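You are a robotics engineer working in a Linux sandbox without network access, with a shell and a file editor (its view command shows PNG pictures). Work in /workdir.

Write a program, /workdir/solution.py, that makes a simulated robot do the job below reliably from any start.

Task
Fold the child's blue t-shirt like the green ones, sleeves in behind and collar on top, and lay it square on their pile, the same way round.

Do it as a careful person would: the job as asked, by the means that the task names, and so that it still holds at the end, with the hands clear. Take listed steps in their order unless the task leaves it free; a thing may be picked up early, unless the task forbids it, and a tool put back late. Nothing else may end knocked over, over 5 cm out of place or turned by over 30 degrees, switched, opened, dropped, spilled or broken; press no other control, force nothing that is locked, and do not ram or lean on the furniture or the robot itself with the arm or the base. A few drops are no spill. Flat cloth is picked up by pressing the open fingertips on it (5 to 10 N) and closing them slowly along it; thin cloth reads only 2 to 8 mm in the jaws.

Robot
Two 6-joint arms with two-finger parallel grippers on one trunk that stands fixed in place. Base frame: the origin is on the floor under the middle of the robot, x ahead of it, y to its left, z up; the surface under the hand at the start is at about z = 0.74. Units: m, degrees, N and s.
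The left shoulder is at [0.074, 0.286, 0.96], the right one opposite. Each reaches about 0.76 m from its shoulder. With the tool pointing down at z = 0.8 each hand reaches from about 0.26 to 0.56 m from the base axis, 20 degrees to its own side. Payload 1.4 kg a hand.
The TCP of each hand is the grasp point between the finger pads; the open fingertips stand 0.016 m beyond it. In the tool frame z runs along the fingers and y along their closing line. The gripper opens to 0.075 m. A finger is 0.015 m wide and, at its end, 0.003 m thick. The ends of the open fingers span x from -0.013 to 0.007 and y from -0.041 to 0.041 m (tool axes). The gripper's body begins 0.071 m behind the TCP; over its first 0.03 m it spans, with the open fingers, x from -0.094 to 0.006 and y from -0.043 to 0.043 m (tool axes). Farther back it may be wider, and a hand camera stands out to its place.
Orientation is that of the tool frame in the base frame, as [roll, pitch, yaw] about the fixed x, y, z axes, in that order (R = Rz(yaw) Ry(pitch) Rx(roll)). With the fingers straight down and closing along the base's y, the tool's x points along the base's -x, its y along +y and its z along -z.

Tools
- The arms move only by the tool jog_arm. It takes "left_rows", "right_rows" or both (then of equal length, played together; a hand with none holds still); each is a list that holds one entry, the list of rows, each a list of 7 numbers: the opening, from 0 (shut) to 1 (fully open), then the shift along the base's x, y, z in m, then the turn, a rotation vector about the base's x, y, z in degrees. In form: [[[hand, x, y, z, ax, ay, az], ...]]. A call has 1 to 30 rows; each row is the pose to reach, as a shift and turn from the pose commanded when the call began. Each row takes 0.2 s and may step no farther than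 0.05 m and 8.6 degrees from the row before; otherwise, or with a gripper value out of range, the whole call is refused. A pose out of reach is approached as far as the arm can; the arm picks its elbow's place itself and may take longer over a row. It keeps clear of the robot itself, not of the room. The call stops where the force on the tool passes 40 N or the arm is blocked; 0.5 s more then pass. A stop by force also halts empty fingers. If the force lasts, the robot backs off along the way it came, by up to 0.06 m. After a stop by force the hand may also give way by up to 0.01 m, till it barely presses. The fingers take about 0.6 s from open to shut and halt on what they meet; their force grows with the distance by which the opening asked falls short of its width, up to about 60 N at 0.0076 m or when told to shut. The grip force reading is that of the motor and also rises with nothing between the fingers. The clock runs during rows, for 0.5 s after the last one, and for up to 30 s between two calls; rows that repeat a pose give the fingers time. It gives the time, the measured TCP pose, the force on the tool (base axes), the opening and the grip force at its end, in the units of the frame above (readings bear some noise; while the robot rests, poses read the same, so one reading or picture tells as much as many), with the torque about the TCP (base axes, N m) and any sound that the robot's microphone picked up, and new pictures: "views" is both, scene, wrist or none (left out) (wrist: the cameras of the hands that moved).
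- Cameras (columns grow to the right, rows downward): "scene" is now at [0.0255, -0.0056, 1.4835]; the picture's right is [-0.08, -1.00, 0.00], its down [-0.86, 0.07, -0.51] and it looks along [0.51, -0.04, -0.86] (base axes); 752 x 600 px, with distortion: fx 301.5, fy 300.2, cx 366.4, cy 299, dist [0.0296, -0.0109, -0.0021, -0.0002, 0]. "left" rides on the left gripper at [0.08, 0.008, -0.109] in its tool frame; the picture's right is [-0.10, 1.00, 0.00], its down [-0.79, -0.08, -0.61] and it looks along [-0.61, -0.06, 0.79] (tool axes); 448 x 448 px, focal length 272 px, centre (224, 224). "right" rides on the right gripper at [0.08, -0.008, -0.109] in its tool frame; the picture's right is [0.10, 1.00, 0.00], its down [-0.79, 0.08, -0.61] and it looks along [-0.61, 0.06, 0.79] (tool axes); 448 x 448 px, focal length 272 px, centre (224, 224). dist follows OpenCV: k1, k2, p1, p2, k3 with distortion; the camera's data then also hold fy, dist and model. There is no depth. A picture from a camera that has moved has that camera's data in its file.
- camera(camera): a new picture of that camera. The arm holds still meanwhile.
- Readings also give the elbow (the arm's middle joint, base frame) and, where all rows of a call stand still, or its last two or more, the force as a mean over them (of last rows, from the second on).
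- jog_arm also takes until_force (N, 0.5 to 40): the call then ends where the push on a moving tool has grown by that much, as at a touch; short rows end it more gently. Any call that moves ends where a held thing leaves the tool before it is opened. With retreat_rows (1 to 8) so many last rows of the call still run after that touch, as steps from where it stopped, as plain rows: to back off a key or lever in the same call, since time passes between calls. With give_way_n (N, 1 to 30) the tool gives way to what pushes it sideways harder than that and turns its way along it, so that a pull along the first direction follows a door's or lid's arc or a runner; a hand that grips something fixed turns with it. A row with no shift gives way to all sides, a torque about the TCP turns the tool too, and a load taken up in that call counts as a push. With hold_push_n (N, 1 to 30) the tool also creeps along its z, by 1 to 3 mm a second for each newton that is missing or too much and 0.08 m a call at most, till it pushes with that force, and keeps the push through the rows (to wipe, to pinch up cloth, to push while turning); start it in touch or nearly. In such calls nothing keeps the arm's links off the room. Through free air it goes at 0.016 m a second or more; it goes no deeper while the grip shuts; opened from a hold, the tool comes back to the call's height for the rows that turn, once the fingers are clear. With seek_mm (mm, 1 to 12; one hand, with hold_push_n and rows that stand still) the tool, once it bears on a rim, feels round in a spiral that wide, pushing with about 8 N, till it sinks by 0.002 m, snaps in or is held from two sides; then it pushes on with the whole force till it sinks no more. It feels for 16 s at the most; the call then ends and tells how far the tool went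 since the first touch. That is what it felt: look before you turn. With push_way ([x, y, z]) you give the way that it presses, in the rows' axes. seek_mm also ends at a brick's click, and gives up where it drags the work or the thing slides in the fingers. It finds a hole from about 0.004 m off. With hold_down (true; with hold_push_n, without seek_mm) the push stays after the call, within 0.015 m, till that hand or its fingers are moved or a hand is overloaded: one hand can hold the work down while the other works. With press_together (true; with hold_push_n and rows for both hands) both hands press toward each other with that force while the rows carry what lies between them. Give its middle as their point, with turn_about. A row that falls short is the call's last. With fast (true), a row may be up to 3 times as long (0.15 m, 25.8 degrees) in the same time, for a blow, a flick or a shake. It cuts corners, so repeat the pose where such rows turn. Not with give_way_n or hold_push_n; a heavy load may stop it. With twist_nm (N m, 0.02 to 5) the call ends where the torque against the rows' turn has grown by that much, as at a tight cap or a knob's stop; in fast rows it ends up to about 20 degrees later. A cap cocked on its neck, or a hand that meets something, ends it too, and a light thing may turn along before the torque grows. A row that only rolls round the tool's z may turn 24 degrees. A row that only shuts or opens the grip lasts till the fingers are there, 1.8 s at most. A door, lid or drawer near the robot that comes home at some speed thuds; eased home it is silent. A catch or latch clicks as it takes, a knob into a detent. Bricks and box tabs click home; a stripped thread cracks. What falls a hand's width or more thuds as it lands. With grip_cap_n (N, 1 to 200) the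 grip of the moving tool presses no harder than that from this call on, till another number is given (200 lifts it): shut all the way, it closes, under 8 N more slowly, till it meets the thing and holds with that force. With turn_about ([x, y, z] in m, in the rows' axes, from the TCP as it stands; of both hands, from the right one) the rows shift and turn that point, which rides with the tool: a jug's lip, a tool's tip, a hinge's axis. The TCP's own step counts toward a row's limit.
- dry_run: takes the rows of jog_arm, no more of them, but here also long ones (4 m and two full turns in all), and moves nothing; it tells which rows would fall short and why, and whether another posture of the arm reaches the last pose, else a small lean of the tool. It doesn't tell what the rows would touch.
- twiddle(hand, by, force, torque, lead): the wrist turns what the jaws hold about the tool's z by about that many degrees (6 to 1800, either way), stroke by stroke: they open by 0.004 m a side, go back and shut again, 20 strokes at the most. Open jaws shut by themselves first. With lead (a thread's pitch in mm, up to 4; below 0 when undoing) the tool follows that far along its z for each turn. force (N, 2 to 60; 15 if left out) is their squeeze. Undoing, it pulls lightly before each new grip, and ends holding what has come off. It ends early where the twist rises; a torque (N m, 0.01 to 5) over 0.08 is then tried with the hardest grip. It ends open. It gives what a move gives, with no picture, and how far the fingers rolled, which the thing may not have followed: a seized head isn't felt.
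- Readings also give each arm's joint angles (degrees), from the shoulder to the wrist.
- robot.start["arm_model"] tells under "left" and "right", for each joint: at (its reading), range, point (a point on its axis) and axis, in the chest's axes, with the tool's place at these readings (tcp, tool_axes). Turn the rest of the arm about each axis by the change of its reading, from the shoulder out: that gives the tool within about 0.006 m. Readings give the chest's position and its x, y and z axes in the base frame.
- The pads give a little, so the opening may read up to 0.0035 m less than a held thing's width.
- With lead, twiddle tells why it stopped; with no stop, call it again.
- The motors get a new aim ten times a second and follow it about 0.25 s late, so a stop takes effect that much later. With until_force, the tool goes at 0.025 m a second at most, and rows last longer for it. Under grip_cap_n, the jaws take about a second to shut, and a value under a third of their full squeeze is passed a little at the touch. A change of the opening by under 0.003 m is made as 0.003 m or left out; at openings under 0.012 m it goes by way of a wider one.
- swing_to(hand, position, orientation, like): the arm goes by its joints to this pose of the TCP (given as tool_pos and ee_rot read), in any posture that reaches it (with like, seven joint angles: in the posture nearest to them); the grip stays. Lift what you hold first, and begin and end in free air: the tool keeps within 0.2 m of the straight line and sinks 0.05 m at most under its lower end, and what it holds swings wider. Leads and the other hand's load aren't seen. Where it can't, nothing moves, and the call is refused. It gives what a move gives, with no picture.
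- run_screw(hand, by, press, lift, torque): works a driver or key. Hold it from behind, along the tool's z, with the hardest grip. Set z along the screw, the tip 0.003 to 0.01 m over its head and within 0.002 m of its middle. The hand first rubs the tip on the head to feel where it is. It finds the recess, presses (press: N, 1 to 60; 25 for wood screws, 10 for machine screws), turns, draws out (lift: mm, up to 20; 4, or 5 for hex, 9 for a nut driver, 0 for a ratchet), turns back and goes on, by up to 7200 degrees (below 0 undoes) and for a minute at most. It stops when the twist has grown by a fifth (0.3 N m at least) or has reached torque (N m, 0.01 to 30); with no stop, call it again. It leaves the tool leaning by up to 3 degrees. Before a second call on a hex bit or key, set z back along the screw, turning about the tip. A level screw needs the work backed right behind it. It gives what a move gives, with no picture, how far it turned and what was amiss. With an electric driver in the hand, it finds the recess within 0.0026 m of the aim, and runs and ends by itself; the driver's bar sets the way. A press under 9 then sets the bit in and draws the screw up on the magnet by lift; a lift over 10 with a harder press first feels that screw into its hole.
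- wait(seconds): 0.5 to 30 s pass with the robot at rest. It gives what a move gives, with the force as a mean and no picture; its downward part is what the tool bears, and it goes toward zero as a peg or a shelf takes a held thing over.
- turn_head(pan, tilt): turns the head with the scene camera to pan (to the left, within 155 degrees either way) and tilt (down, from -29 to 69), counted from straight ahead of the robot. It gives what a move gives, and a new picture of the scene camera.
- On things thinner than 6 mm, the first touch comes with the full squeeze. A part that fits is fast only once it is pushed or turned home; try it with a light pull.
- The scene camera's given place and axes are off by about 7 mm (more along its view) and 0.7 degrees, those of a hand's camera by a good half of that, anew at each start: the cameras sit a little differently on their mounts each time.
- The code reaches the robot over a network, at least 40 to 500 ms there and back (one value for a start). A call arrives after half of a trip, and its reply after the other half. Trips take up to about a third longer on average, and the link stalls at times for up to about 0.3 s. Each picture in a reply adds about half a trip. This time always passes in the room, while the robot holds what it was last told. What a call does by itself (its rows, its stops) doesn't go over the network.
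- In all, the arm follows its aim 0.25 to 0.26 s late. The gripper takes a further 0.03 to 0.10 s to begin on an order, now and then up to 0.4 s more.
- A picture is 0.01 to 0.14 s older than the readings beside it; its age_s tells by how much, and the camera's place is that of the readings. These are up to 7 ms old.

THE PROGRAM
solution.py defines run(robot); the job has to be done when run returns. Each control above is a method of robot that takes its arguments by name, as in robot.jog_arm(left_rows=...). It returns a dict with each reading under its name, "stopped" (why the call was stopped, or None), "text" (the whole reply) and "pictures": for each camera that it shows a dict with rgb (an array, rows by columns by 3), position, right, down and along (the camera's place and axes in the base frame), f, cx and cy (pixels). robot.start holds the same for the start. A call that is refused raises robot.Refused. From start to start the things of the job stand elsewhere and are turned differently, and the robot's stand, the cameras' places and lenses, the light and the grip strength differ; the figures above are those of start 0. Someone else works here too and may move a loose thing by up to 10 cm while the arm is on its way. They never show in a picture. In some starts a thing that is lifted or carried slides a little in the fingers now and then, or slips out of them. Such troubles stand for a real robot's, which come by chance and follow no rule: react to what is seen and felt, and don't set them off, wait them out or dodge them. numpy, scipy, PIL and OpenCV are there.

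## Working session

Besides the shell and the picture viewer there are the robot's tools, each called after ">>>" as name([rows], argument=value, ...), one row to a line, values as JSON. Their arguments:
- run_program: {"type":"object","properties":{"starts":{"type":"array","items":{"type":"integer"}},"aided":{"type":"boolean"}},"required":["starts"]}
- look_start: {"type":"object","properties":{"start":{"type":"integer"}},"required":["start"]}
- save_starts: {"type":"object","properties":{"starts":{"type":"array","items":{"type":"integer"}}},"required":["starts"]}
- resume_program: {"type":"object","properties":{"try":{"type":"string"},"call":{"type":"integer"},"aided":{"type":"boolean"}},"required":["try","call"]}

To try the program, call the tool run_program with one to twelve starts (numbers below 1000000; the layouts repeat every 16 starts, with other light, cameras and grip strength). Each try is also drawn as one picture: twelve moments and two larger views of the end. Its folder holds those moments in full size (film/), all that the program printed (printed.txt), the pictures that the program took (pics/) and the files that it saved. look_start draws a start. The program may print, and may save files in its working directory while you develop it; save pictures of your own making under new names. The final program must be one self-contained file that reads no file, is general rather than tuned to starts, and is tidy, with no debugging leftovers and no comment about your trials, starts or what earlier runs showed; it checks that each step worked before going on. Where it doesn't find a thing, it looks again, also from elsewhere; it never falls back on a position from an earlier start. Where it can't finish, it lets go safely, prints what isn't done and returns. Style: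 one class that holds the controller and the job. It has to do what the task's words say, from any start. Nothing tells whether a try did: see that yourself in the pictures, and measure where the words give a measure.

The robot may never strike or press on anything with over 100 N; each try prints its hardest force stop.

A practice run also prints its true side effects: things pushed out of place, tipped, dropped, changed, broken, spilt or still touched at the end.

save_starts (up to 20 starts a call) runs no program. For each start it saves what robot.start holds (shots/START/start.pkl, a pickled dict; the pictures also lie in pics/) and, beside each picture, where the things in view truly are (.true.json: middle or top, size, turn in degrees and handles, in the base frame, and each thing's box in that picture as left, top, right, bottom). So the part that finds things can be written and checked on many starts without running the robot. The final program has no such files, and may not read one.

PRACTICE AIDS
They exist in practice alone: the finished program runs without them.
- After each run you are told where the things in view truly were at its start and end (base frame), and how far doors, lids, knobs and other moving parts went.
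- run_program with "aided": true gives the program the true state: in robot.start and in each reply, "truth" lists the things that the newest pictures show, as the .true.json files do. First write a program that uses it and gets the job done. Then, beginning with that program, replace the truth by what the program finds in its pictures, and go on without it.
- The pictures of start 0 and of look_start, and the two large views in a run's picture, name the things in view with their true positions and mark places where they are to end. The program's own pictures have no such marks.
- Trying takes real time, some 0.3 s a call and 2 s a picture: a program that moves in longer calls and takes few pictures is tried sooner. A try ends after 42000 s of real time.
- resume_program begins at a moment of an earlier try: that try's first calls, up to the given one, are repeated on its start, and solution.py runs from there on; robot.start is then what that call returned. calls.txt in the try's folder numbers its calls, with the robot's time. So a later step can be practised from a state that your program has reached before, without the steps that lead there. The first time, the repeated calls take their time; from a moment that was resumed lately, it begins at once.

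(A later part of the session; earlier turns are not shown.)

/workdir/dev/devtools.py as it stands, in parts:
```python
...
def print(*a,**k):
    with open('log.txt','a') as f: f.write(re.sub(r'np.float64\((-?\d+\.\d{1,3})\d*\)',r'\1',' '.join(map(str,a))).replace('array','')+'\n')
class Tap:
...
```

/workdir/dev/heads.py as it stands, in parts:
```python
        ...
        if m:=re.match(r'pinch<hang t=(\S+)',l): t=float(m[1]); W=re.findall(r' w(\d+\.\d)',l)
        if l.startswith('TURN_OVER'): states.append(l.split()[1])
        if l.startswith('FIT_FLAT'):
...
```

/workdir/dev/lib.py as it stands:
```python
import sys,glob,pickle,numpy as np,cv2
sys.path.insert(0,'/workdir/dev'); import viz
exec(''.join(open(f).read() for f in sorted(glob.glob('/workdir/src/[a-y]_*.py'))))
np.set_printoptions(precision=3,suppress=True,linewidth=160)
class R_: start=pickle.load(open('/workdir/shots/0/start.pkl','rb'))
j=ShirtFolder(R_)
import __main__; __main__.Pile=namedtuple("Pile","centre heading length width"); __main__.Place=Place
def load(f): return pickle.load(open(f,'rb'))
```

```bash
cd /workdir; for d in runs/058_*; do echo == $d; grep -E '^(VARIANT|TURN_OVER|FIT_FLAT|FOLD_SIDES|FOLD_COLLAR|FLAW|MISPL|ATTEMPT|STACK|FETCH|RETURN|DRAW|DRAG|LATE|END|Trace|.*Error)' $d/log.txt | sed -E 's/np.float64//g; s/array//g; s/([0-9]\.[0-9]{3})[0-9]+/\1/g; s/TURN_OVER /T/; s/  +/ /g' | tr '\n' ';' | cut -c1-1500; echo; done
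```

```text
== runs/058_start200
VARIANT 0.018 /workdir/runs/058_start200;T None;T turned;T laid;FIT_FLAT (([0.302, 0.004]), 0.700, 2.014);T None;T laid;FIT_FLAT (([0.289, 0.005]), -1.715, np.float32(0.806));FOLD_SIDES (319, 2);FOLD_COLLAR -1.564;FLAW 0.908;FETCH_PILE True;DRAW_ON True;STACK True;MISPLACEMENT 0.592;FLAW 0.862;RETURN_PILE True;MISPLACEMENT 0.948;ATTEMPT 0.862;RETURN_PILE True;END Place(centre=([ 0.476, -0.5 ]), heading=-15.259) Place(centre=([ 0.501, -0.493]), heading=-3.381);MISPLACEMENT 0.959;

== runs/058_start202
VARIANT 0.018 /workdir/runs/058_start202;T None;T turned;T laid;FIT_FLAT (([0.31 , 0.002]), 0.253, 1.855);T None;T laid;FIT_FLAT (([ 0.278, -0.015]), 1.363, np.float32(0.813));FOLD_SIDES (384, 2);FOLD_COLLAR -0.645;FLAW 1.020;FETCH_PILE True;DRAW_ON True;STACK True;MISPLACEMENT 0.426;FLAW 0.886;RETURN_PILE True;MISPLACEMENT 0.617;ATTEMPT 0.886;RETURN_PILE True;END Place(centre=([ 0.434, -0.467]), heading=5.284) Place(centre=([ 0.452, -0.46 ]), heading=5.005);MISPLACEMENT 0.611;

== runs/058_start204
VARIANT 0.0 /workdir/runs/058_start204;T None;T turned;T laid;FIT_FLAT (([ 0.299, -0.004]), 3.180, 0.685);FOLD_SIDES (390, 2);FOLD_COLLAR 4.289;FLAW 0.654;FETCH_PILE True;DRAW_ON True;STACK True;MISPLACEMENT 0.571;FLAW 0.982;ATTEMPT None;DRAG_IN None;T None;T None;T None;T None;T None;T None;T turned;T laid;FIT_FLAT (([0.467, 0.153]), -29.816, 6.817);T None;LATE;

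== runs/058_start205
VARIANT 0.018 /workdir/runs/058_start205;T None;T None;T None;T laid;FIT_FLAT (([0.287, 0.019]), -2.668, np.float32(0.866));FOLD_SIDES (398, 2);FOLD_COLLAR -0.116;FLAW 1.041;FETCH_PILE True;DRAW_ON True;STACK True;MISPLACEMENT 0.285;FLAW 0.924;ATTEMPT None;DRAG_IN None;T None;T None;T turned;T laid;FIT_FLAT (([0.3 , 0.021]), -0.528, 2.525);T None;T laid;FIT_FLAT (([0.297, 0.022]), -2.944, np.float32(0.604));FOLD_SIDES (393, 2);FOLD_COLLAR -1.897;FLAW 1.585;ATTEMPT None;LATE;

== runs/058_start208
VARIANT 0.018 /workdir/runs/058_start208;T None;T turned;T laid;FIT_FLAT (([ 0.299, -0.004]), 2.341, 1.958);T None;T laid;FIT_FLAT (([ 0.279, -0.002]), -0.115, np.float32(0.729));FOLD_SIDES (402, 2);FOLD_COLLAR 0.306;FLAW 0.747;FETCH_PILE True;DRAW_ON True;STACK True;MISPLACEMENT 0.280;FLAW 0.666;RETURN_PILE True;MISPLACEMENT 0.480;ATTEMPT 0.666;RETURN_PILE True;END Place(centre=([ 0.481, -0.511]), heading=14.668) Place(centre=([ 0.489, -0.509]), heading=12.964);MISPLACEMENT 0.458;

== runs/058_start209
VARIANT 0.0 /workdir/runs/058_start209;T None;T None;T turned;T laid;FIT_FLAT (([ 0.347, -0.398]), 34.709, 1.507);T None;T laid;FIT_FLAT (([ 0.323, -0.357]), 28.227, np.float32(0.611));FOLD_SIDES (314, 2);FOLD_COLLAR 33.194;FLAW 0.897;FETCH_PILE True;DRAW_ON True;STACK True;MISPLACEMENT 0.693;FLAW 0.969;ATTEMPT None;DRAG_IN None;T None;T None;LATE;

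== runs/058_start211
VARIANT 0.0 /workdir/runs/058_start211;T None;T None;T None;T None;T turned;T laid;FIT_FLAT (([ 0.316, -0.01 ]), 2.501, 0.929);FOLD_SIDES (342, 2);FOLD_COLLAR None;FOLD_COLLAR 11.504;FLAW 0.919;FETCH_PILE True;DRAW_ON True;STACK True;MISPLACEMENT 0.410;FLAW 0.727;RETURN_PILE True;MISPLACEMENT 1.464;ATTEMPT None;DRAG_IN None;T None;T None;T None;LATE;

== runs/058_start212
VARIANT 0.0 /workdir/runs/058_start212;T None;T None;T laid;FIT_FLAT (([0.351, 0.05 ]), -11.639, 1.272);T None;T laid;FIT_FLAT (([ 0.316, -0.001]), -3.362, np.float32(1.207));T None;T laid;FIT_FLAT (([0.295, 0.009]), -1.080, np.float32(0.607));FOLD_SIDES (335, 2);FOLD_COLLAR 1.949;FLAW 0.962;FETCH_PILE True;DRAW_ON True;STACK True;MISPLACEMENT 0.637;FLAW 1.170;ATTEMPT None;DRAG_IN None;T None;T None;T laid;FIT_FLAT (([ 0.305, -0.007]), -0.276, 1.492);T None;T laid;LATE;

== runs/058_start213
VARIANT 0.0 /workdir/runs/058_start213;T None;T laid;FIT_FLAT (([0.336, 0.289]), -22.227, 1.224);T None;T None;T None;T laid;FIT_FLAT (([0.329, 0.304]), -26.345, np.float32(0.555));FOLD_SIDES (401, 2);FOLD_COLLAR -25.098;FLAW 1.043;FETCH_PILE True;DRAW_ON True;STACK True;MISPLACEMENT 0.838;FLAW 1.267;ATTEMPT None;DRAG_IN None;T None;T None;T None;T None;LATE;

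== runs/058_start214
VARIANT 0.018 /workdir/runs/058_start214;T None;T None;T None;T None;T laid;FIT_FLAT (([ 0.302, -0.006]), 0.972, np.float32(0.621));FOLD_SIDES (352, 2);FOLD_COLLAR 1.568;FLAW 0.872;FETCH_PILE True;DRAW_ON True;STACK True;MISPLACEMENT 0.295;FLAW 0.591;RETURN_PILE True;MISPLACEMENT 1.514;ATTEMPT None;DRAG_IN None;T None;T None;T None;T None;T turned;T laid;LATE;

== runs/058_start225
VARIANT 0.0 /workdir/runs/058_start225;T None;T turned;T None;T None;T laid;FIT_FLAT (([ 0.311, -0.33 ]), 20.721, 1.376);T None;T None;T None;T None;T laid;FIT_FLAT (([ 0.334, -0.368]), 31.146, 1.249);T None;T None;LATE;

== runs/058_start229
VARIANT 0.018 /workdir/runs/058_start229;T None;T None;T laid;FIT_FLAT (([0.344, 0.282]), -25.261, 1.108);T None;T laid;FIT_FLAT (([0.331, 0.297]), -25.748, np.float32(0.453));FOLD_SIDES (349, 2);FOLD_COLLAR -30.763;FLAW 0.953;FETCH_PILE True;DRAW_ON True;STACK True;MISPLACEMENT 1.395;FLAW 1.261;ATTEMPT None;DRAG_IN None;T None;T None;T None;T None;LATE;
```

```bash
cd /workdir; python dev/parts.py 058; cat dev/parts.py | head -40
```

```text
058_start200 53 table [-11.  -7.   5.  11.  10.  23.] 0.91
058_start200 60 pile  [-10.   1.   3.   9.   8.  22.] 0.86
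058_start202 53 table [-7.  6.  7. 20. -3. 21.] 1.02
058_start202 60 pile  [-5.  5.  4. 11. -3. 28.] 0.89
058_start204 46 table [-5. 11.  4. 13. -4. 17.] 0.65
058_start204 53 pile  [-11.  20.   6.  12.  -8.  18.] 0.98
058_start205 50 table [-12.   1.   8.  12.  -4.  33.] 1.04
058_start205 57 pile  [-4. 10.  3. 11. -7. 30.] 0.92
058_start205 93 table [-5. 10. 22. 22.  3. 30.] 1.59
058_start208 53 table [ 2.  7.  5. 15.  7. 20.] 0.75
058_start208 60 pile  [-3. 10.  3.  8.  7. 21.] 0.67
058_start209 65 table [-2. 12. 10. 18. -8. 19.] 0.9
058_start209 73 pile  [-12.   7.   4.  10.  -3.  21.] 0.97
058_start211 58 table [-11.   1.  10.  17. -11.  16.] 0.92
058_start211 65 pile  [-8.  9.  7. 12. -4. 22.] 0.73
058_start212 61 table [-12.  16.   9.  17.   1.  22.] 0.96
058_start212 68 pile  [-11.  23.   5.  10.   2.  23.] 1.17
058_start213 63 table [-0. 21.  3. 13.  3. 21.] 1.04
058_start213 70 pile  [-2. 25.  5. 11.  9. 24.] 1.27
058_start214 51 table [ 2. -4.  8. 17. -8. 20.] 0.87
058_start214 58 pile  [ 2.  1.  6. 12. -9. 19.] 0.59
058_start229 62 table [-4.  6.  6. 14. 17. 24.] 0.95
058_start229 69 pile  [-0. 25.  6. 13. 18. 25.] 1.26
"""parts.py RUNS: the flaw's parts on table and pile, with sheets"""
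import sys,glob,re,inspect; exec(open('/workdir/dev/lib.py').read()); ims=[]
import textwrap
s=open('/workdir/src/f_fold.py').read(); s=textwrap.dedent(s[s.index('    def flaw'):s.index('    def fold(')])
s=s[:s.index('    return max(np.abs')]+'    return np.r_[((bulk + size) / 2 + [0.01, 0.005] - FOLDED)*1000, sticking_out*1000, empty*100, cells[~blue][:, 1].mean()*1000, np.abs(fine - coarse).mean()*1000]\n'
exec(s.replace('def flaw','def parts'))
for run in sys.argv[1:]:
  for d in sorted(glob.glob(f'/workdir/runs/{run}_*')):
    n=None; st=False
    for l in open(d+'/log.txt'):
        if m:=re.match(r'\s+pic(\d+)',l): n=int(m[1])
        if l.startswith('STACK  True'): st=True
        if l.startswith('FOLD_COLLAR'): st=False
        if l.startswith('FLAW') and st is not None:
            for f in glob.glob(f'{d}/p{n:03d}_*'):
                c=j.cam=load(f); z=PILE_TOP if st else TABLE; O=j.outline(c,z+(0.012 if st else 0.018)); h=-78*c['origin'][1]
                p=parts(j,O,h,z); print(d[-12:],n,'pile ' if st else 'table',np.round(p),round(float(j.flaw(O,h,z)),2))
                ctr=j.rectangle(O)[0]; im=np.ascontiguousarray(j.top_view(c,ctr,0,(0.33,0.33),z+0.012,0.0015).clip(0,255).astype(np.uint8)); cv2.putText(im,d[-12:].replace('start','')+' %.2f'%j.flaw(O,h,z),(3,12),0,.5,(255,0,0),1)
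                for k,col in zip(viz.keys(c),viz.COL): cv2.circle(im,tuple(((0.165-(k[:2]-ctr))/0.0015).astype(int)[::-1].tolist()),3,col,-1)
                ims.append(im)
            if st: st=None
viz.sheet(ims,8,'/workdir/tmp/r.png')
```

View /workdir/tmp/r.png

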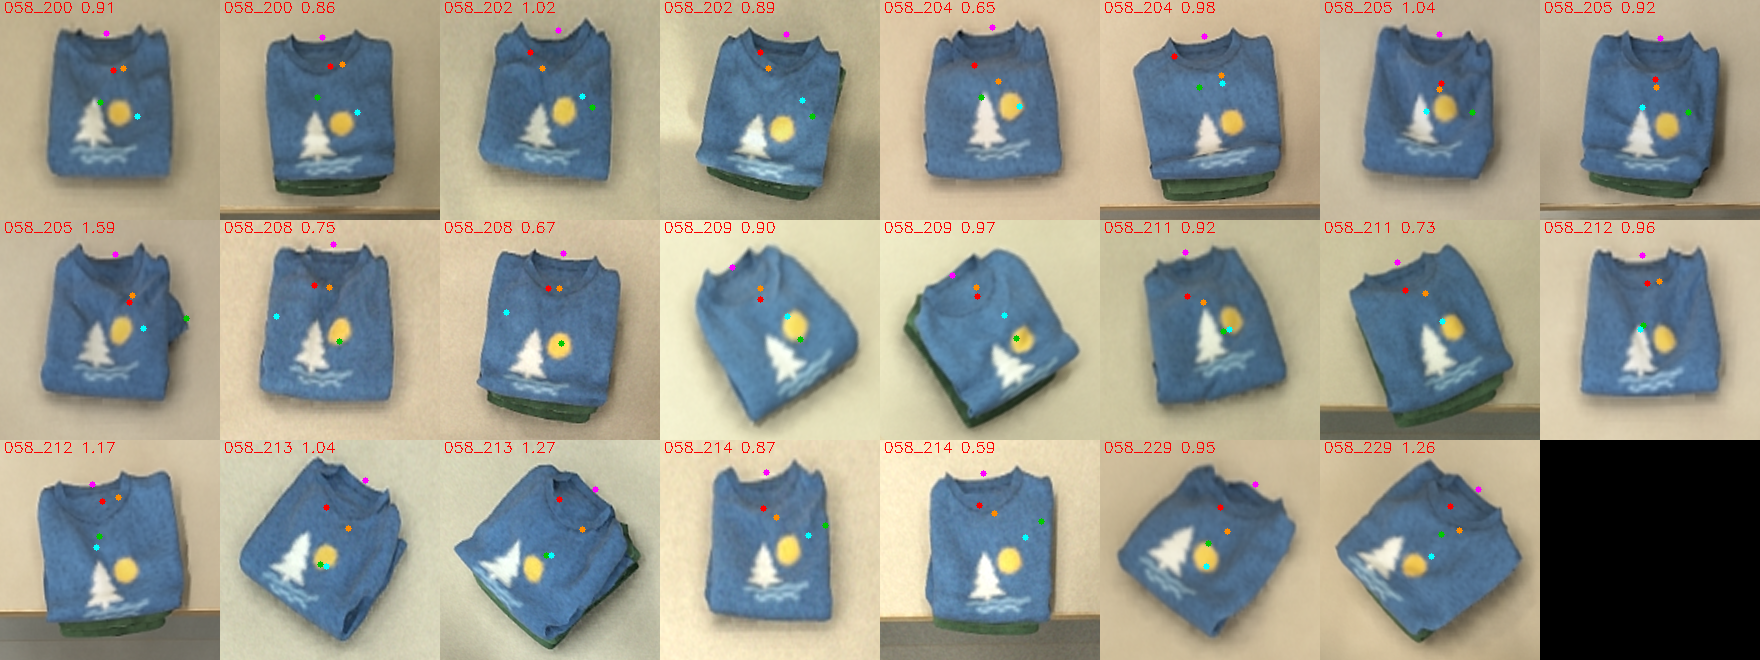

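```bash
cd /workdir; python dev/mis.py 058; python dev/pushes.py 058 | cut -c1-260
```

```text
058_start200 60 0.59 far,left,near,right,skew [-16  -8  -8   3  -2] None
058_start200 69 0.94 far,left,near,right,skew [-25   6  -2 -14   0] by true pile [-21  -8  -6   1   1] true corners [-11 -12  -5   7] None
058_start202 60 0.42 far,left,near,right,skew [-11  -2  -4   1   1] None
058_start202 65 0.61 far,left,near,right,skew [-17   4   1  -4   0] by true pile [-10   0  -4   0   2] true corners [-15  -5  -4   2] None
058_start204 53 0.57 far,left,near,right,skew [ -6   8 -15   7  -2] None
058_start205 57 0.28 far,left,near,right,skew [-8 -1 -7  4  0] None
058_start208 60 0.28 far,left,near,right,skew [-7  2 -8  4  2] None
058_start208 65 0.48 far,left,near,right,skew [-13   5   2   3   1] by true pile [-14   3   3   5   1] true corners [ -2  -1 -15   5] None
058_start209 73 0.69 far,left,near,right,skew [-19   3  -4  -9  -1] by true pile [-10   5 -14 -11  -1] true corners [-14   7 -13 -13] None
058_start211 65 0.41 far,left,near,right,skew [ -9   4 -11  -1   1] None
058_start211 76 1.46 far,left,near,right,skew [ -9   6  -5  14 -12] by true pile [-22  -3  -7   6   0] true corners [ -1   2 -19   3] None
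058_start212 68 0.63 far,left,near,right,skew [-15  10  -9  11  -2] None
058_start213 70 0.83 far,left,near,right,skew [-9  2 -2 14 -2] by true pile [-10  10   0   7  -3] true corners [ -5   4 -14   5] None
058_start214 58 0.29 far,left,near,right,skew [-8 -3 -2  0  0] None
058_start214 65 1.51 far,left,near,right,skew [-16   2  13  16 -12] by true pile [-13  -2  -1  -1  -1] true corners [ -8 -16  -5   1] None
058_start229 69 1.39 far,left,near,right,skew [ -9 -11   0  24   0] by true pile [-9 -6  0 18  0] true corners [ -7 -12 -11  12] None
058_start200 63 T start err [ 5 -4  0] | plan [ 109 -492    6] true [  82 -499    6] | seen err [ 7 -5 -1] res 0 r 
058_start200 65 T start err [ 7 -7  0] | plan [ -3 -67 -15] true [ -8 -61 -21] | seen err [ 3 -6  0] res 1 r 
058_start200 67 T start err [ 3 -5  1] | plan [ 12  28 -14] true [  7  23 -13] | seen err [  1 -10   3] res 0 r 
058_start200 69 T start err [  0 -10   3] | plan [26 59  3] true [16 49  7] | seen err [  0 -15   0] res 1 r 
058_start202 63 ? start err [0 0 0] | plan [  2 -51  16] true [ -5 -42  17] | seen err [ 2 -5  2] res 1 l 
058_start202 65 T start err [-3  3  3] | plan [  73 -443   -1] true [  46 -444    1] | seen err [ 6 -2  2] res 1 r 
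058_start204 57 T start err [-1  3  0] | plan [   2 -387   -6] true [  11 -385   -8] | seen err [ 7 -3  0] res 1 r 
058_start205 61 T start err [ 6 11 -2] | plan [  0 356   6] true [ 39 359   4] | seen err [ 5 13  0] res 1 l 
058_start208 63 T start err [ 3  2 -1] | plan [ 110 -483   34] true [  94 -490   34] | seen err [5 1 1] res 1 r 
058_start208 65 T start err [4 1 1] | plan [ 11 -32  -8] true [  7 -30 -11] | seen err [ 0 -3  0] res 1 r 
058_start209 78 T start err [11 -5  3] | plan [ 105 -365  -27] true [ 115 -367  -29] | seen err [ 4 59 14] res 0 r 
058_start209 80 T start err [16  3  5] | plan [ 13 -73  -2] true [ 19 -59   1] | seen err [17  6  4] res 0 r 
058_start211 68 ? start err [0 0 0] | plan [ 46 -75  10] true [ 45 -83  12] | seen err [ 2  0 -2] res 1 r 
058_start211 70 T start err [ 9 -8 -2] | plan [  84 -182  -24] true [  81 -180  -28] | seen err [-5 13  4] res 1 r 
058_start211 72 T start err [-5 12  4] | plan [  5 -63 -15] true [  0 -38 -12] | seen err [-4 15  6] res 1 r 
058_start211 74 T start err [-3 14  7] | plan [ -1 -50 -13] true [ -2 -22  -7] | seen err [-3 17  8] res 1 r 
058_start211 76 T start err [-4 21  7] | plan [ 14  45 -12] true [11 69 -8] | seen err [-4  6 12] res 1 r 
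058_start211 80 T start err [-2  6 12] | plan [  0 -84   8] true [  1 -82   9] | seen err [-3  5 12] res 0 r 
058_start212 72 T start err [ 4 -2  1] | plan [ 112 -382    4] true [  72 -395    3] | seen err [ 9 -4  0] res 1 r 
058_start213 74 T start err [14 15 -2] | plan [108 295  34] true [133 298  33] | seen err [ 1  8 -1] res 1 l 
058_start214 61 ? start err [0 0 0] | plan [ 26 -90  22] true [ 22 -78  23] | seen err [ 6 -7  0] res 1 r 
058_start214 63 T start err [ 8 -9  0] | plan [  96 -341  -24] true [  86 -342  -29] | seen err [ 6 11 11] res 1 r 
058_start214 65 T start err [ 6 10 11] | plan [  0 -32  -7] true [  0 -14  -4] | seen err [ 6 10 11] res 0 r 
058_start229 73 T start err [11  8  0] | plan [ 59 191  48] true [ 72 190  53] | seen err [ 0  9 -2] res 1 l 
058_start229 75 T start err [-1  9 -3] | plan [ -2 115 -19] true [  2 115 -19] | seen err [ 3 10  0] res 1 l 
```

```bash
cd /workdir; for s in 211 214 209; do echo == $s; awk '/FOLD_COLLAR/{f=1} f' runs/058_start$s/log.txt | sed -E 's/np.float64//g; s/array//g; s/([0-9]\.[0-9]{3})[0-9]+/\1/g; s/truth \[\[.*\]\] / /' | grep -vE '^ +(dry|plan)' | cut -c1-230 | head -75 | grep -E 'pic|PILE|MISP|DRAG|DRAW|stop'; done
```

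```text
== 211
   pic56  0.48 0.79 [([0.533, -0.388], 3.0), ([0.532, -0.383], 0.0)]
   pic58  0.27 0.787 [([0.533, -0.388], 3.0), ([0.532, -0.383], 0.0)]
   pic59  0.27 0.787 [([0.533, -0.388], 3.0), ([0.532, -0.383], 0.0)]
   pic60  0.27 0.787 [([0.533, -0.388], 3.0), ([0.532, -0.383], 0.0)]
SIGHT_PILE  Place(centre=([ 0.526, -0.389]), heading=1.265)
SLIDE_PILE [Place(centre=([ 0.385, -0.056]), heading=12.978)] Place(centre=([ 0.385, -0.056]), heading=12.978)
   pic62  0.27 0.787 []
SIGHT_PILE  Place(centre=([ 0.38 , -0.061]), heading=21.483)
FETCH_PILE  True
   pic63  0.27 0.787 []
DRAW_ON  True
   pic65  0.28 0.82 []
MISPLACEMENT  0.410
   pic66  0.28 0.82 []
SIGHT_PILE  Place(centre=([ 0.385, -0.064]), heading=21.720)
PUSH_PILE [Place(centre=([ 0.532, -0.321]), heading=-5.971)] Place(centre=([ 0.431, -0.139]), heading=31.866)
   pic68  0.28 0.82 []
SIGHT_PILE  Place(centre=([ 0.432, -0.147]), heading=31.869)
PUSH_PILE [Place(centre=([ 0.532, -0.321]), heading=-5.971)] Place(centre=([ 0.516, -0.329]), heading=8.028)
   pic70  0.27 0.82 [([0.504, -0.319], 6.0)]
SIGHT_PILE  Place(centre=([ 0.499, -0.306]), heading=10.481)
PUSH_PILE [Place(centre=([ 0.532, -0.321]), heading=-5.971)] Place(centre=([ 0.504, -0.369]), heading=-4.200)
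   pic72  0.27 0.82 [([0.504, -0.356], -6.0), ([0.501, -0.332], -3.0)]
SIGHT_PILE  Place(centre=([ 0.5  , -0.341]), heading=0.063)
PUSH_PILE [Place(centre=([ 0.532, -0.321]), heading=-5.971)] Place(centre=([ 0.499, -0.391]), heading=-12.506)
   pic74  0.28 0.82 [([0.501, -0.377], -14.0), ([0.501, -0.355], -9.0)]
SIGHT_PILE  Place(centre=([ 0.498, -0.36 ]), heading=-5.952)
PUSH_PILE [Place(centre=([ 0.532, -0.321]), heading=-5.971)] Place(centre=([ 0.512, -0.315]), heading=-17.714)
   pic76  0.28 0.82 [([0.513, -0.312], -21.0)]
SIGHT_PILE  Place(centre=([ 0.509, -0.306]), heading=-9.121)
RETURN_PILE  True
MISPLACEMENT  1.464
== 214
   pic51  0.26 0.783 [([0.505, -0.413], -18.0), ([0.503, -0.409], -20.0)]
   pic52  0.26 0.783 [([0.505, -0.413], -18.0), ([0.503, -0.409], -20.0)]
   pic53  0.26 0.783 [([0.505, -0.413], -18.0), ([0.503, -0.409], -20.0)]
SIGHT_PILE  Place(centre=([ 0.504, -0.408]), heading=-16.325)
SLIDE_PILE [Place(centre=([0.385, 0.015]), heading=-2.450)] Place(centre=([0.385, 0.015]), heading=-2.450)
   pic55  0.26 0.783 []
SIGHT_PILE  Place(centre=([0.371, 0.018]), heading=-0.604)
FETCH_PILE  True
   pic56  0.26 0.783 []
DRAW_ON  True
   pic58  0.27 0.817 []
MISPLACEMENT  0.295
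   pic59  0.27 0.817 []
SIGHT_PILE  Place(centre=([0.375, 0.017]), heading=0.188)
PUSH_PILE [Place(centre=([ 0.504, -0.407]), heading=-15.522)] Place(centre=([ 0.401, -0.073]), heading=21.832)
   pic61  0.28 0.817 []
SIGHT_PILE  Place(centre=([ 0.403, -0.068]), heading=22.806)
PUSH_PILE [Place(centre=([ 0.504, -0.407]), heading=-15.522)] Place(centre=([ 0.499, -0.409]), heading=-1.522)
   pic63  0.27 0.817 [([0.481, -0.401], -6.0), ([0.484, -0.382], 1.0)]
SIGHT_PILE  Place(centre=([ 0.487, -0.39 ]), heading=5.297)
PUSH_PILE [Place(centre=([ 0.504, -0.407]), heading=-15.522)] Place(centre=([ 0.487, -0.422]), heading=-2.081)
   pic65  0.27 0.817 [([0.481, -0.414], -10.0), ([0.483, -0.399], -3.0)]
SIGHT_PILE  Place(centre=([ 0.487, -0.404]), heading=1.398)
RETURN_PILE  True
MISPLACEMENT  1.514
   pic66  0.27 0.817 [([0.481, -0.414], -10.0), ([0.483, -0.399], -3.0)]
   pic67  0.27 0.817 [([0.481, -0.414], -10.0), ([0.483, -0.399], -3.0)]
SIGHT_PILE  Place(centre=([ 0.487, -0.404]), heading=1.595)
   pic68  0.27 0.817 [([0.481, -0.414], -10.0), ([0.483, -0.399], -3.0)]
DRAG_IN  None
   pic70  0.28 0.793 [([0.481, -0.414], -10.0), ([0.483, -0.399], -3.0)]
SIGHT_PILE  Place(centre=([ 0.483, -0.402]), heading=-3.562)
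   pic71  0.28 0.793 [([0.481, -0.414], -10.0), ([0.483, -0.399], -3.0)]
== 209
   pic65  0.27 0.785 [([0.137, -0.625], -44.0), ([0.138, -0.622], -47.0)]
   pic66  0.27 0.785 [([0.137, -0.625], -44.0), ([0.138, -0.622], -47.0)]
   pic67  0.27 0.785 [([0.137, -0.625], -44.0), ([0.138, -0.622], -47.0)]
   pic68  0.27 0.785 []
SIGHT_PILE  Place(centre=([ 0.149, -0.614]), heading=-46.210)
SLIDE_PILE [Place(centre=([ 0.407, -0.326]), heading=32.531)] Place(centre=([ 0.407, -0.326]), heading=32.531)
   pic70  0.27 0.785 [([0.396, -0.327], 33.0), ([0.394, -0.328], 30.0)]
SIGHT_PILE  Place(centre=([ 0.403, -0.32 ]), heading=33.162)
FETCH_PILE  True
   pic71  0.27 0.785 [([0.396, -0.327], 33.0), ([0.394, -0.328], 30.0)]
DRAW_ON  True
   pic73  0.26 0.825 [([0.396, -0.327], 33.0), ([0.394, -0.328], 30.0)]
MISPLACEMENT  0.693
   pic74  0.26 0.825 [([0.396, -0.327], 33.0), ([0.394, -0.328], 30.0)]
   pic75  0.26 0.825 [([0.396, -0.327], 33.0), ([0.394, -0.328], 30.0)]
   pic76  0.26 0.825 [([0.396, -0.327], 33.0), ([0.394, -0.328], 30.0)]
SIGHT_PILE  Place(centre=([ 0.407, -0.323]), heading=34.488)
PUSH_PILE [Place(centre=([ 0.525, -0.694]), heading=28.08)] Place(centre=([ 0.512, -0.688]), heading=7.403)
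   pic78  0.26 0.825 [([0.511, -0.685], 2.0), ([0.5, -0.629], 12.0)]
SIGHT_PILE  Place(centre=([ 0.515, -0.626]), heading=16.314)
PUSH_PILE [Place(centre=([ 0.51 , -0.702]), heading=28.08)] Place(centre=([ 0.528, -0.699]), heading=14.079)
   pic80  0.26 0.825 [([0.518, -0.688], 13.0)]
SIGHT_PILE  Place(centre=([ 0.535, -0.682]), heading=17.259)
   pic81  0.26 0.825 [([0.518, -0.688], 13.0)]
DRAG_IN  None
   pic83  0.29 0.792 [([0.518, -0.688], 13.0)]
SIGHT_PILE  Place(centre=([ 0.523, -0.698]), heading=105.053)
SLIDE_PILE [Place(centre=([ 0.502, -0.706]), heading=28.08)] Place(centre=([ 0.502, -0.706]), heading=28.08)
   pic85  0.29 0.792 [([0.477, -0.734], -29.0), ([0.497, -0.686], -20.0)]
SIGHT_PILE  Place(centre=([ 0.486, -0.684]), heading=73.044)
SLIDE_PILE [Place(centre=([ 0.494, -0.711]), heading=28.08)] Place(centre=([ 0.494, -0.711]), heading=28.079)
   pic87  0.29 0.792 [([0.457, -0.747], -52.0), ([0.5, -0.709], -42.0)]
SIGHT_PILE  Place(centre=([ 0.48, -0.7 ]), heading=50.849)
SLIDE_PILE [Place(centre=([ 0.488, -0.714]), heading=28.08)] Place(centre=([ 0.488, -0.714]), heading=28.080)
```

```bash
cd /workdir; cat dev/hdr.py | head -30; cat dev/pushes.py; grep -n -B14 'pic78' runs/058_start209/log.txt | cut -c1-260; grep -n -B12 'pic63' runs/058_start214/log.txt | cut -c1-260
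```

```text
import traceback
class J(ShirtFolder):
    def plan_hold(j,O,a,b):
        r=super().plan_hold(O,a,b); K=getattr(j.robot,'K',np.zeros((5,3))); print('   plan',a[0],b[0],bool(r),[int(np.argmin(norm(K[:,:2]-c[0]))) for c in (a,b)],[round(float(norm(K[:,:2]-c[0]).min()),3) for c in (a,b)]); return r
    def calibrate(j):
        super().calibrate(); print('CAL',j.camera_error*1000,j.joint_error)
    def show_hand(j,h):
        r=super().show_hand(h); j.__dict__.setdefault('background',{})[h]=r; return r
    def choose_workplace(j):
        super().choose_workplace(); print('TABLE',j.table,j.origin,j.heading)
        for h,r in j.background.items(): print('RES',h,np.array([norm(project(j.cam,t+f@pt)-px) for po,pt,px in r for t,f in[j.converted(h,po,1)]]).round(1))
def logged(name,args=False):
    f=getattr(ShirtFolder,name)
    def g(j,*a):
        r=f(j,*a); print(name.upper(),[x for x in a if not callable(x) and (not isinstance(x,np.ndarray) or x.size<4)] if args else '',r if not isinstance(r,np.ndarray) else r.shape); return r
    setattr(J,name,g)
for n in('turn_over','fit_flat','fold_sides','fold_collar','flaw','misplacement','attempt','stack','draw_on','fetch_pile','return_pile','sight_pile','drag_in'): logged(n)
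for n in('fold_over','push_pile','slide_pile'): logged(n,True)
"""true motion of the loaded pile per push, from the blue truth"""
import sys,glob,re,ast; exec(open('/workdir/dev/lib.py').read())
def rigid(A,B):
    a,b=A[:,:2]@[1,1j],B[:,:2]@[1,1j]; r=((b-b.mean())*(a-a.mean()).conj()).sum(); r/=abs(r); return r,b.mean()-r*a.mean(),np.abs(b-b.mean()-r*(a-a.mean())).max()
def place(l):
    m=re.findall(r'centre=\(\[\s*(\S+?)\s*,\s*(\S+?)\s*\]\), heading=(\S+?)\)',l); return [(np.array([float(a),float(b)]),float(c)) for a,b,c in m]
for run in sys.argv[1:]:
  for d in sorted(glob.glob(f'/workdir/runs/{run}_*')):
    L=open(d+'/log.txt').read().split('\n'); K=None; pend=None; tips=[]; G=None
    for l in L:
        if m:=re.match(r'\s+pic(\d+) truth (\[\[.*?\]\]) \S+ \S+ (.*)',l):
            K1=np.array(ast.literal_eval(m[2])); G1=ast.literal_eval(m[3])
            if pend is not None and 'K' not in pend: pend['K']=(K,K1,G,G1,m[1])
            K,G=K1,G1
        elif l.startswith('push_pile<'):
            m=re.search(r'\|(\w) \[(.*?)\].*F\[(.*?)\]',l); tips.append((m[1],np.array(m[2].split(),float),'STOP' in l))
        elif l.startswith('PUSH_PILE'):
            P=place(l)
            if len(P)==2: pend=dict(exp=P[1],tips=tips[-3:],start=seen)
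            tips=[]
        elif l.startswith('SIGHT_PILE'):
            seen=place(l)[0]
            if pend and 'K' in pend:
                K0,K1,G0,G1,n=pend['K']; r,t,res=rigid(K0,K1); s,h=pend['start']; tw=np.degrees(np.angle(r))
                if G1: e=complex(*G1[0][0]); h1=G1[0][1]; s0=(e-t)/r; h0=h1-tw
                elif G0: s0=complex(*G0[0][0]); h0=G0[0][1]; e=r*s0+t; h1=h0+tw
                else: s0=complex(*s); h0=h; e=r*s0+t; h1=h+tw
                print(d[-12:],n,'T' if G0 or G1 else '?','start err',np.round([(s[0]-s0.real)*1e3,(s[1]-s0.imag)*1e3,wrap(h-h0)]).astype(int),'| plan',np.round([*(pend['exp'][0]-s)*1e3,wrap(pend['exp'][1]-h)]).astype(int),'true',np.round([(e-s0).real*1e3,(e-s0).imag*1e3,tw]).astype(int),'| seen err',np.round([(seen[0][0]-e.real)*1e3,(seen[0][1]-e.imag)*1e3,wrap(seen[1]-h1)]).astype(int),'res',round(res*1e3),pend['tips'][1][0],'STOP'*any(t[2] for t in pend['tips']))
                pend=None
189-STACK  True
190-MISPLACEMENT  0.6930568701705262
191-FLAW  0.9697157245855028
192-ATTEMPT  None
193-   pic74 truth [[0.445, -0.302, 0.789], [0.458, -0.3, 0.795], [0.382, -0.36, 0.802], [0.416, -0.343, 0.807], [0.476, -0.265, 0.785]] 0.26 0.825 [([0.396, -0.327], 33.0), ([0.394, -0.328], 30.0)]
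194-   pic75 truth [[0.445, -0.302, 0.789], [0.458, -0.3, 0.795], [0.382, -0.36, 0.802], [0.416, -0.343, 0.807], [0.476, -0.265, 0.785]] 0.26 0.825 [([0.396, -0.327], 33.0), ([0.394, -0.328], 30.0)]
195-   pic76 truth [[0.445, -0.302, 0.789], [0.458, -0.3, 0.795], [0.382, -0.36, 0.802], [0.416, -0.343, 0.807], [0.476, -0.265, 0.785]] 0.26 0.825 [([0.396, -0.327], 33.0), ([0.394, -0.328], 30.0)]
196-SIGHT_PILE  Place(centre=([ 0.407, -0.323]), heading=34.488)
197-push_pile<g t=441.9 w=2407 |r [ 0.325 -0.257  0.896] e[-2 -1 -1] F[2 1 0] w74.9
198-push_pile<g t=443.6 w=2409 |r [ 0.351 -0.199  0.825] e[0 0 2] F[0 0 2] w74.9
199-push_pile<g t=463.8 w=2616 |r [ 0.526 -0.587  0.764] e[ 4  0 11] F[0 1 3] w74.9
200-push_pile<g t=465.7 w=2630 |r [ 0.517 -0.557  0.839] e[-1  0 -4] F[ 0  1 -1] w74.9
201-PUSH_PILE [Place(centre=([ 0.525, -0.694]), heading=28.08)] Place(centre=([ 0.512, -0.688]), heading=7.403)
202-rest<sight_pile t=470.5 w=2633 |r [ 0.201 -0.551  0.979] e[ 1 -1 -1] F[ 3 -5  2] w74.9
203:   pic78 truth [[0.561, -0.695, 0.789], [0.574, -0.7, 0.796], [0.478, -0.715, 0.802], [0.516, -0.717, 0.807], [0.607, -0.678, 0.784]] 0.26 0.825 [([0.511, -0.685], 2.0), ([0.5, -0.629], 12.0)]
160-push_pile<g t=340.7 w=2054 |r [0.301 0.023 0.843] e[ 0 -3  0] F[-3 -6 -1] w74.9
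161-PUSH_PILE [Place(centre=([ 0.504, -0.407]), heading=-15.522)] Place(centre=([ 0.401, -0.073]), heading=21.832)
162-rest<sight_pile t=345.5 w=2057 |r [ 0.221 -0.495  0.974] e[-1  2  4] F[-2  6 -4] w74.9
163-rest<sight_pile t=346.5 w=2057 |r [ 0.202 -0.548  0.984] e[2 2 4] F[-3  6 -4] w74.9
164-   pic61 truth [[0.444, -0.026, 0.793], [0.44, -0.052, 0.79], [0.458, -0.12, 0.789], [0.426, -0.108, 0.804], [0.49, -0.014, 0.783]] 0.28 0.817 []
165-SIGHT_PILE  Place(centre=([ 0.403, -0.068]), heading=22.806)
166-push_pile<g t=352.9 w=2064 |r [0.347 0.009 0.891] e[ 2 -1  6] F[ 0  0 -2] w74.9
167-push_pile<g t=354.4 w=2065 |r [0.357 0.059 0.827] e[0 0 4] F[4 4 1] w74.9
168-push_pile<g t=374.0 w=2282 |r [ 0.512 -0.304  0.762] e[4 6 9] F[-5  1  3] w74.9
169-push_pile<g t=375.8 w=2288 |r [ 0.509 -0.281  0.844] e[ 0 -1  1] F[-1  0 -1] w74.9
170-PUSH_PILE [Place(centre=([ 0.504, -0.407]), heading=-15.522)] Place(centre=([ 0.499, -0.409]), heading=-1.522)
171-rest<sight_pile t=380.6 w=2291 |r [ 0.2   -0.549  0.982] e[0 1 2] F[-3  6 -4] w74.9
172:   pic63 truth [[0.54, -0.396, 0.793], [0.524, -0.416, 0.79], [0.506, -0.485, 0.789], [0.484, -0.459, 0.804], [0.586, -0.407, 0.783]] 0.27 0.817 [([0.481, -0.401], -6.0), ([0.484, -0.382], 1.0)]
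```

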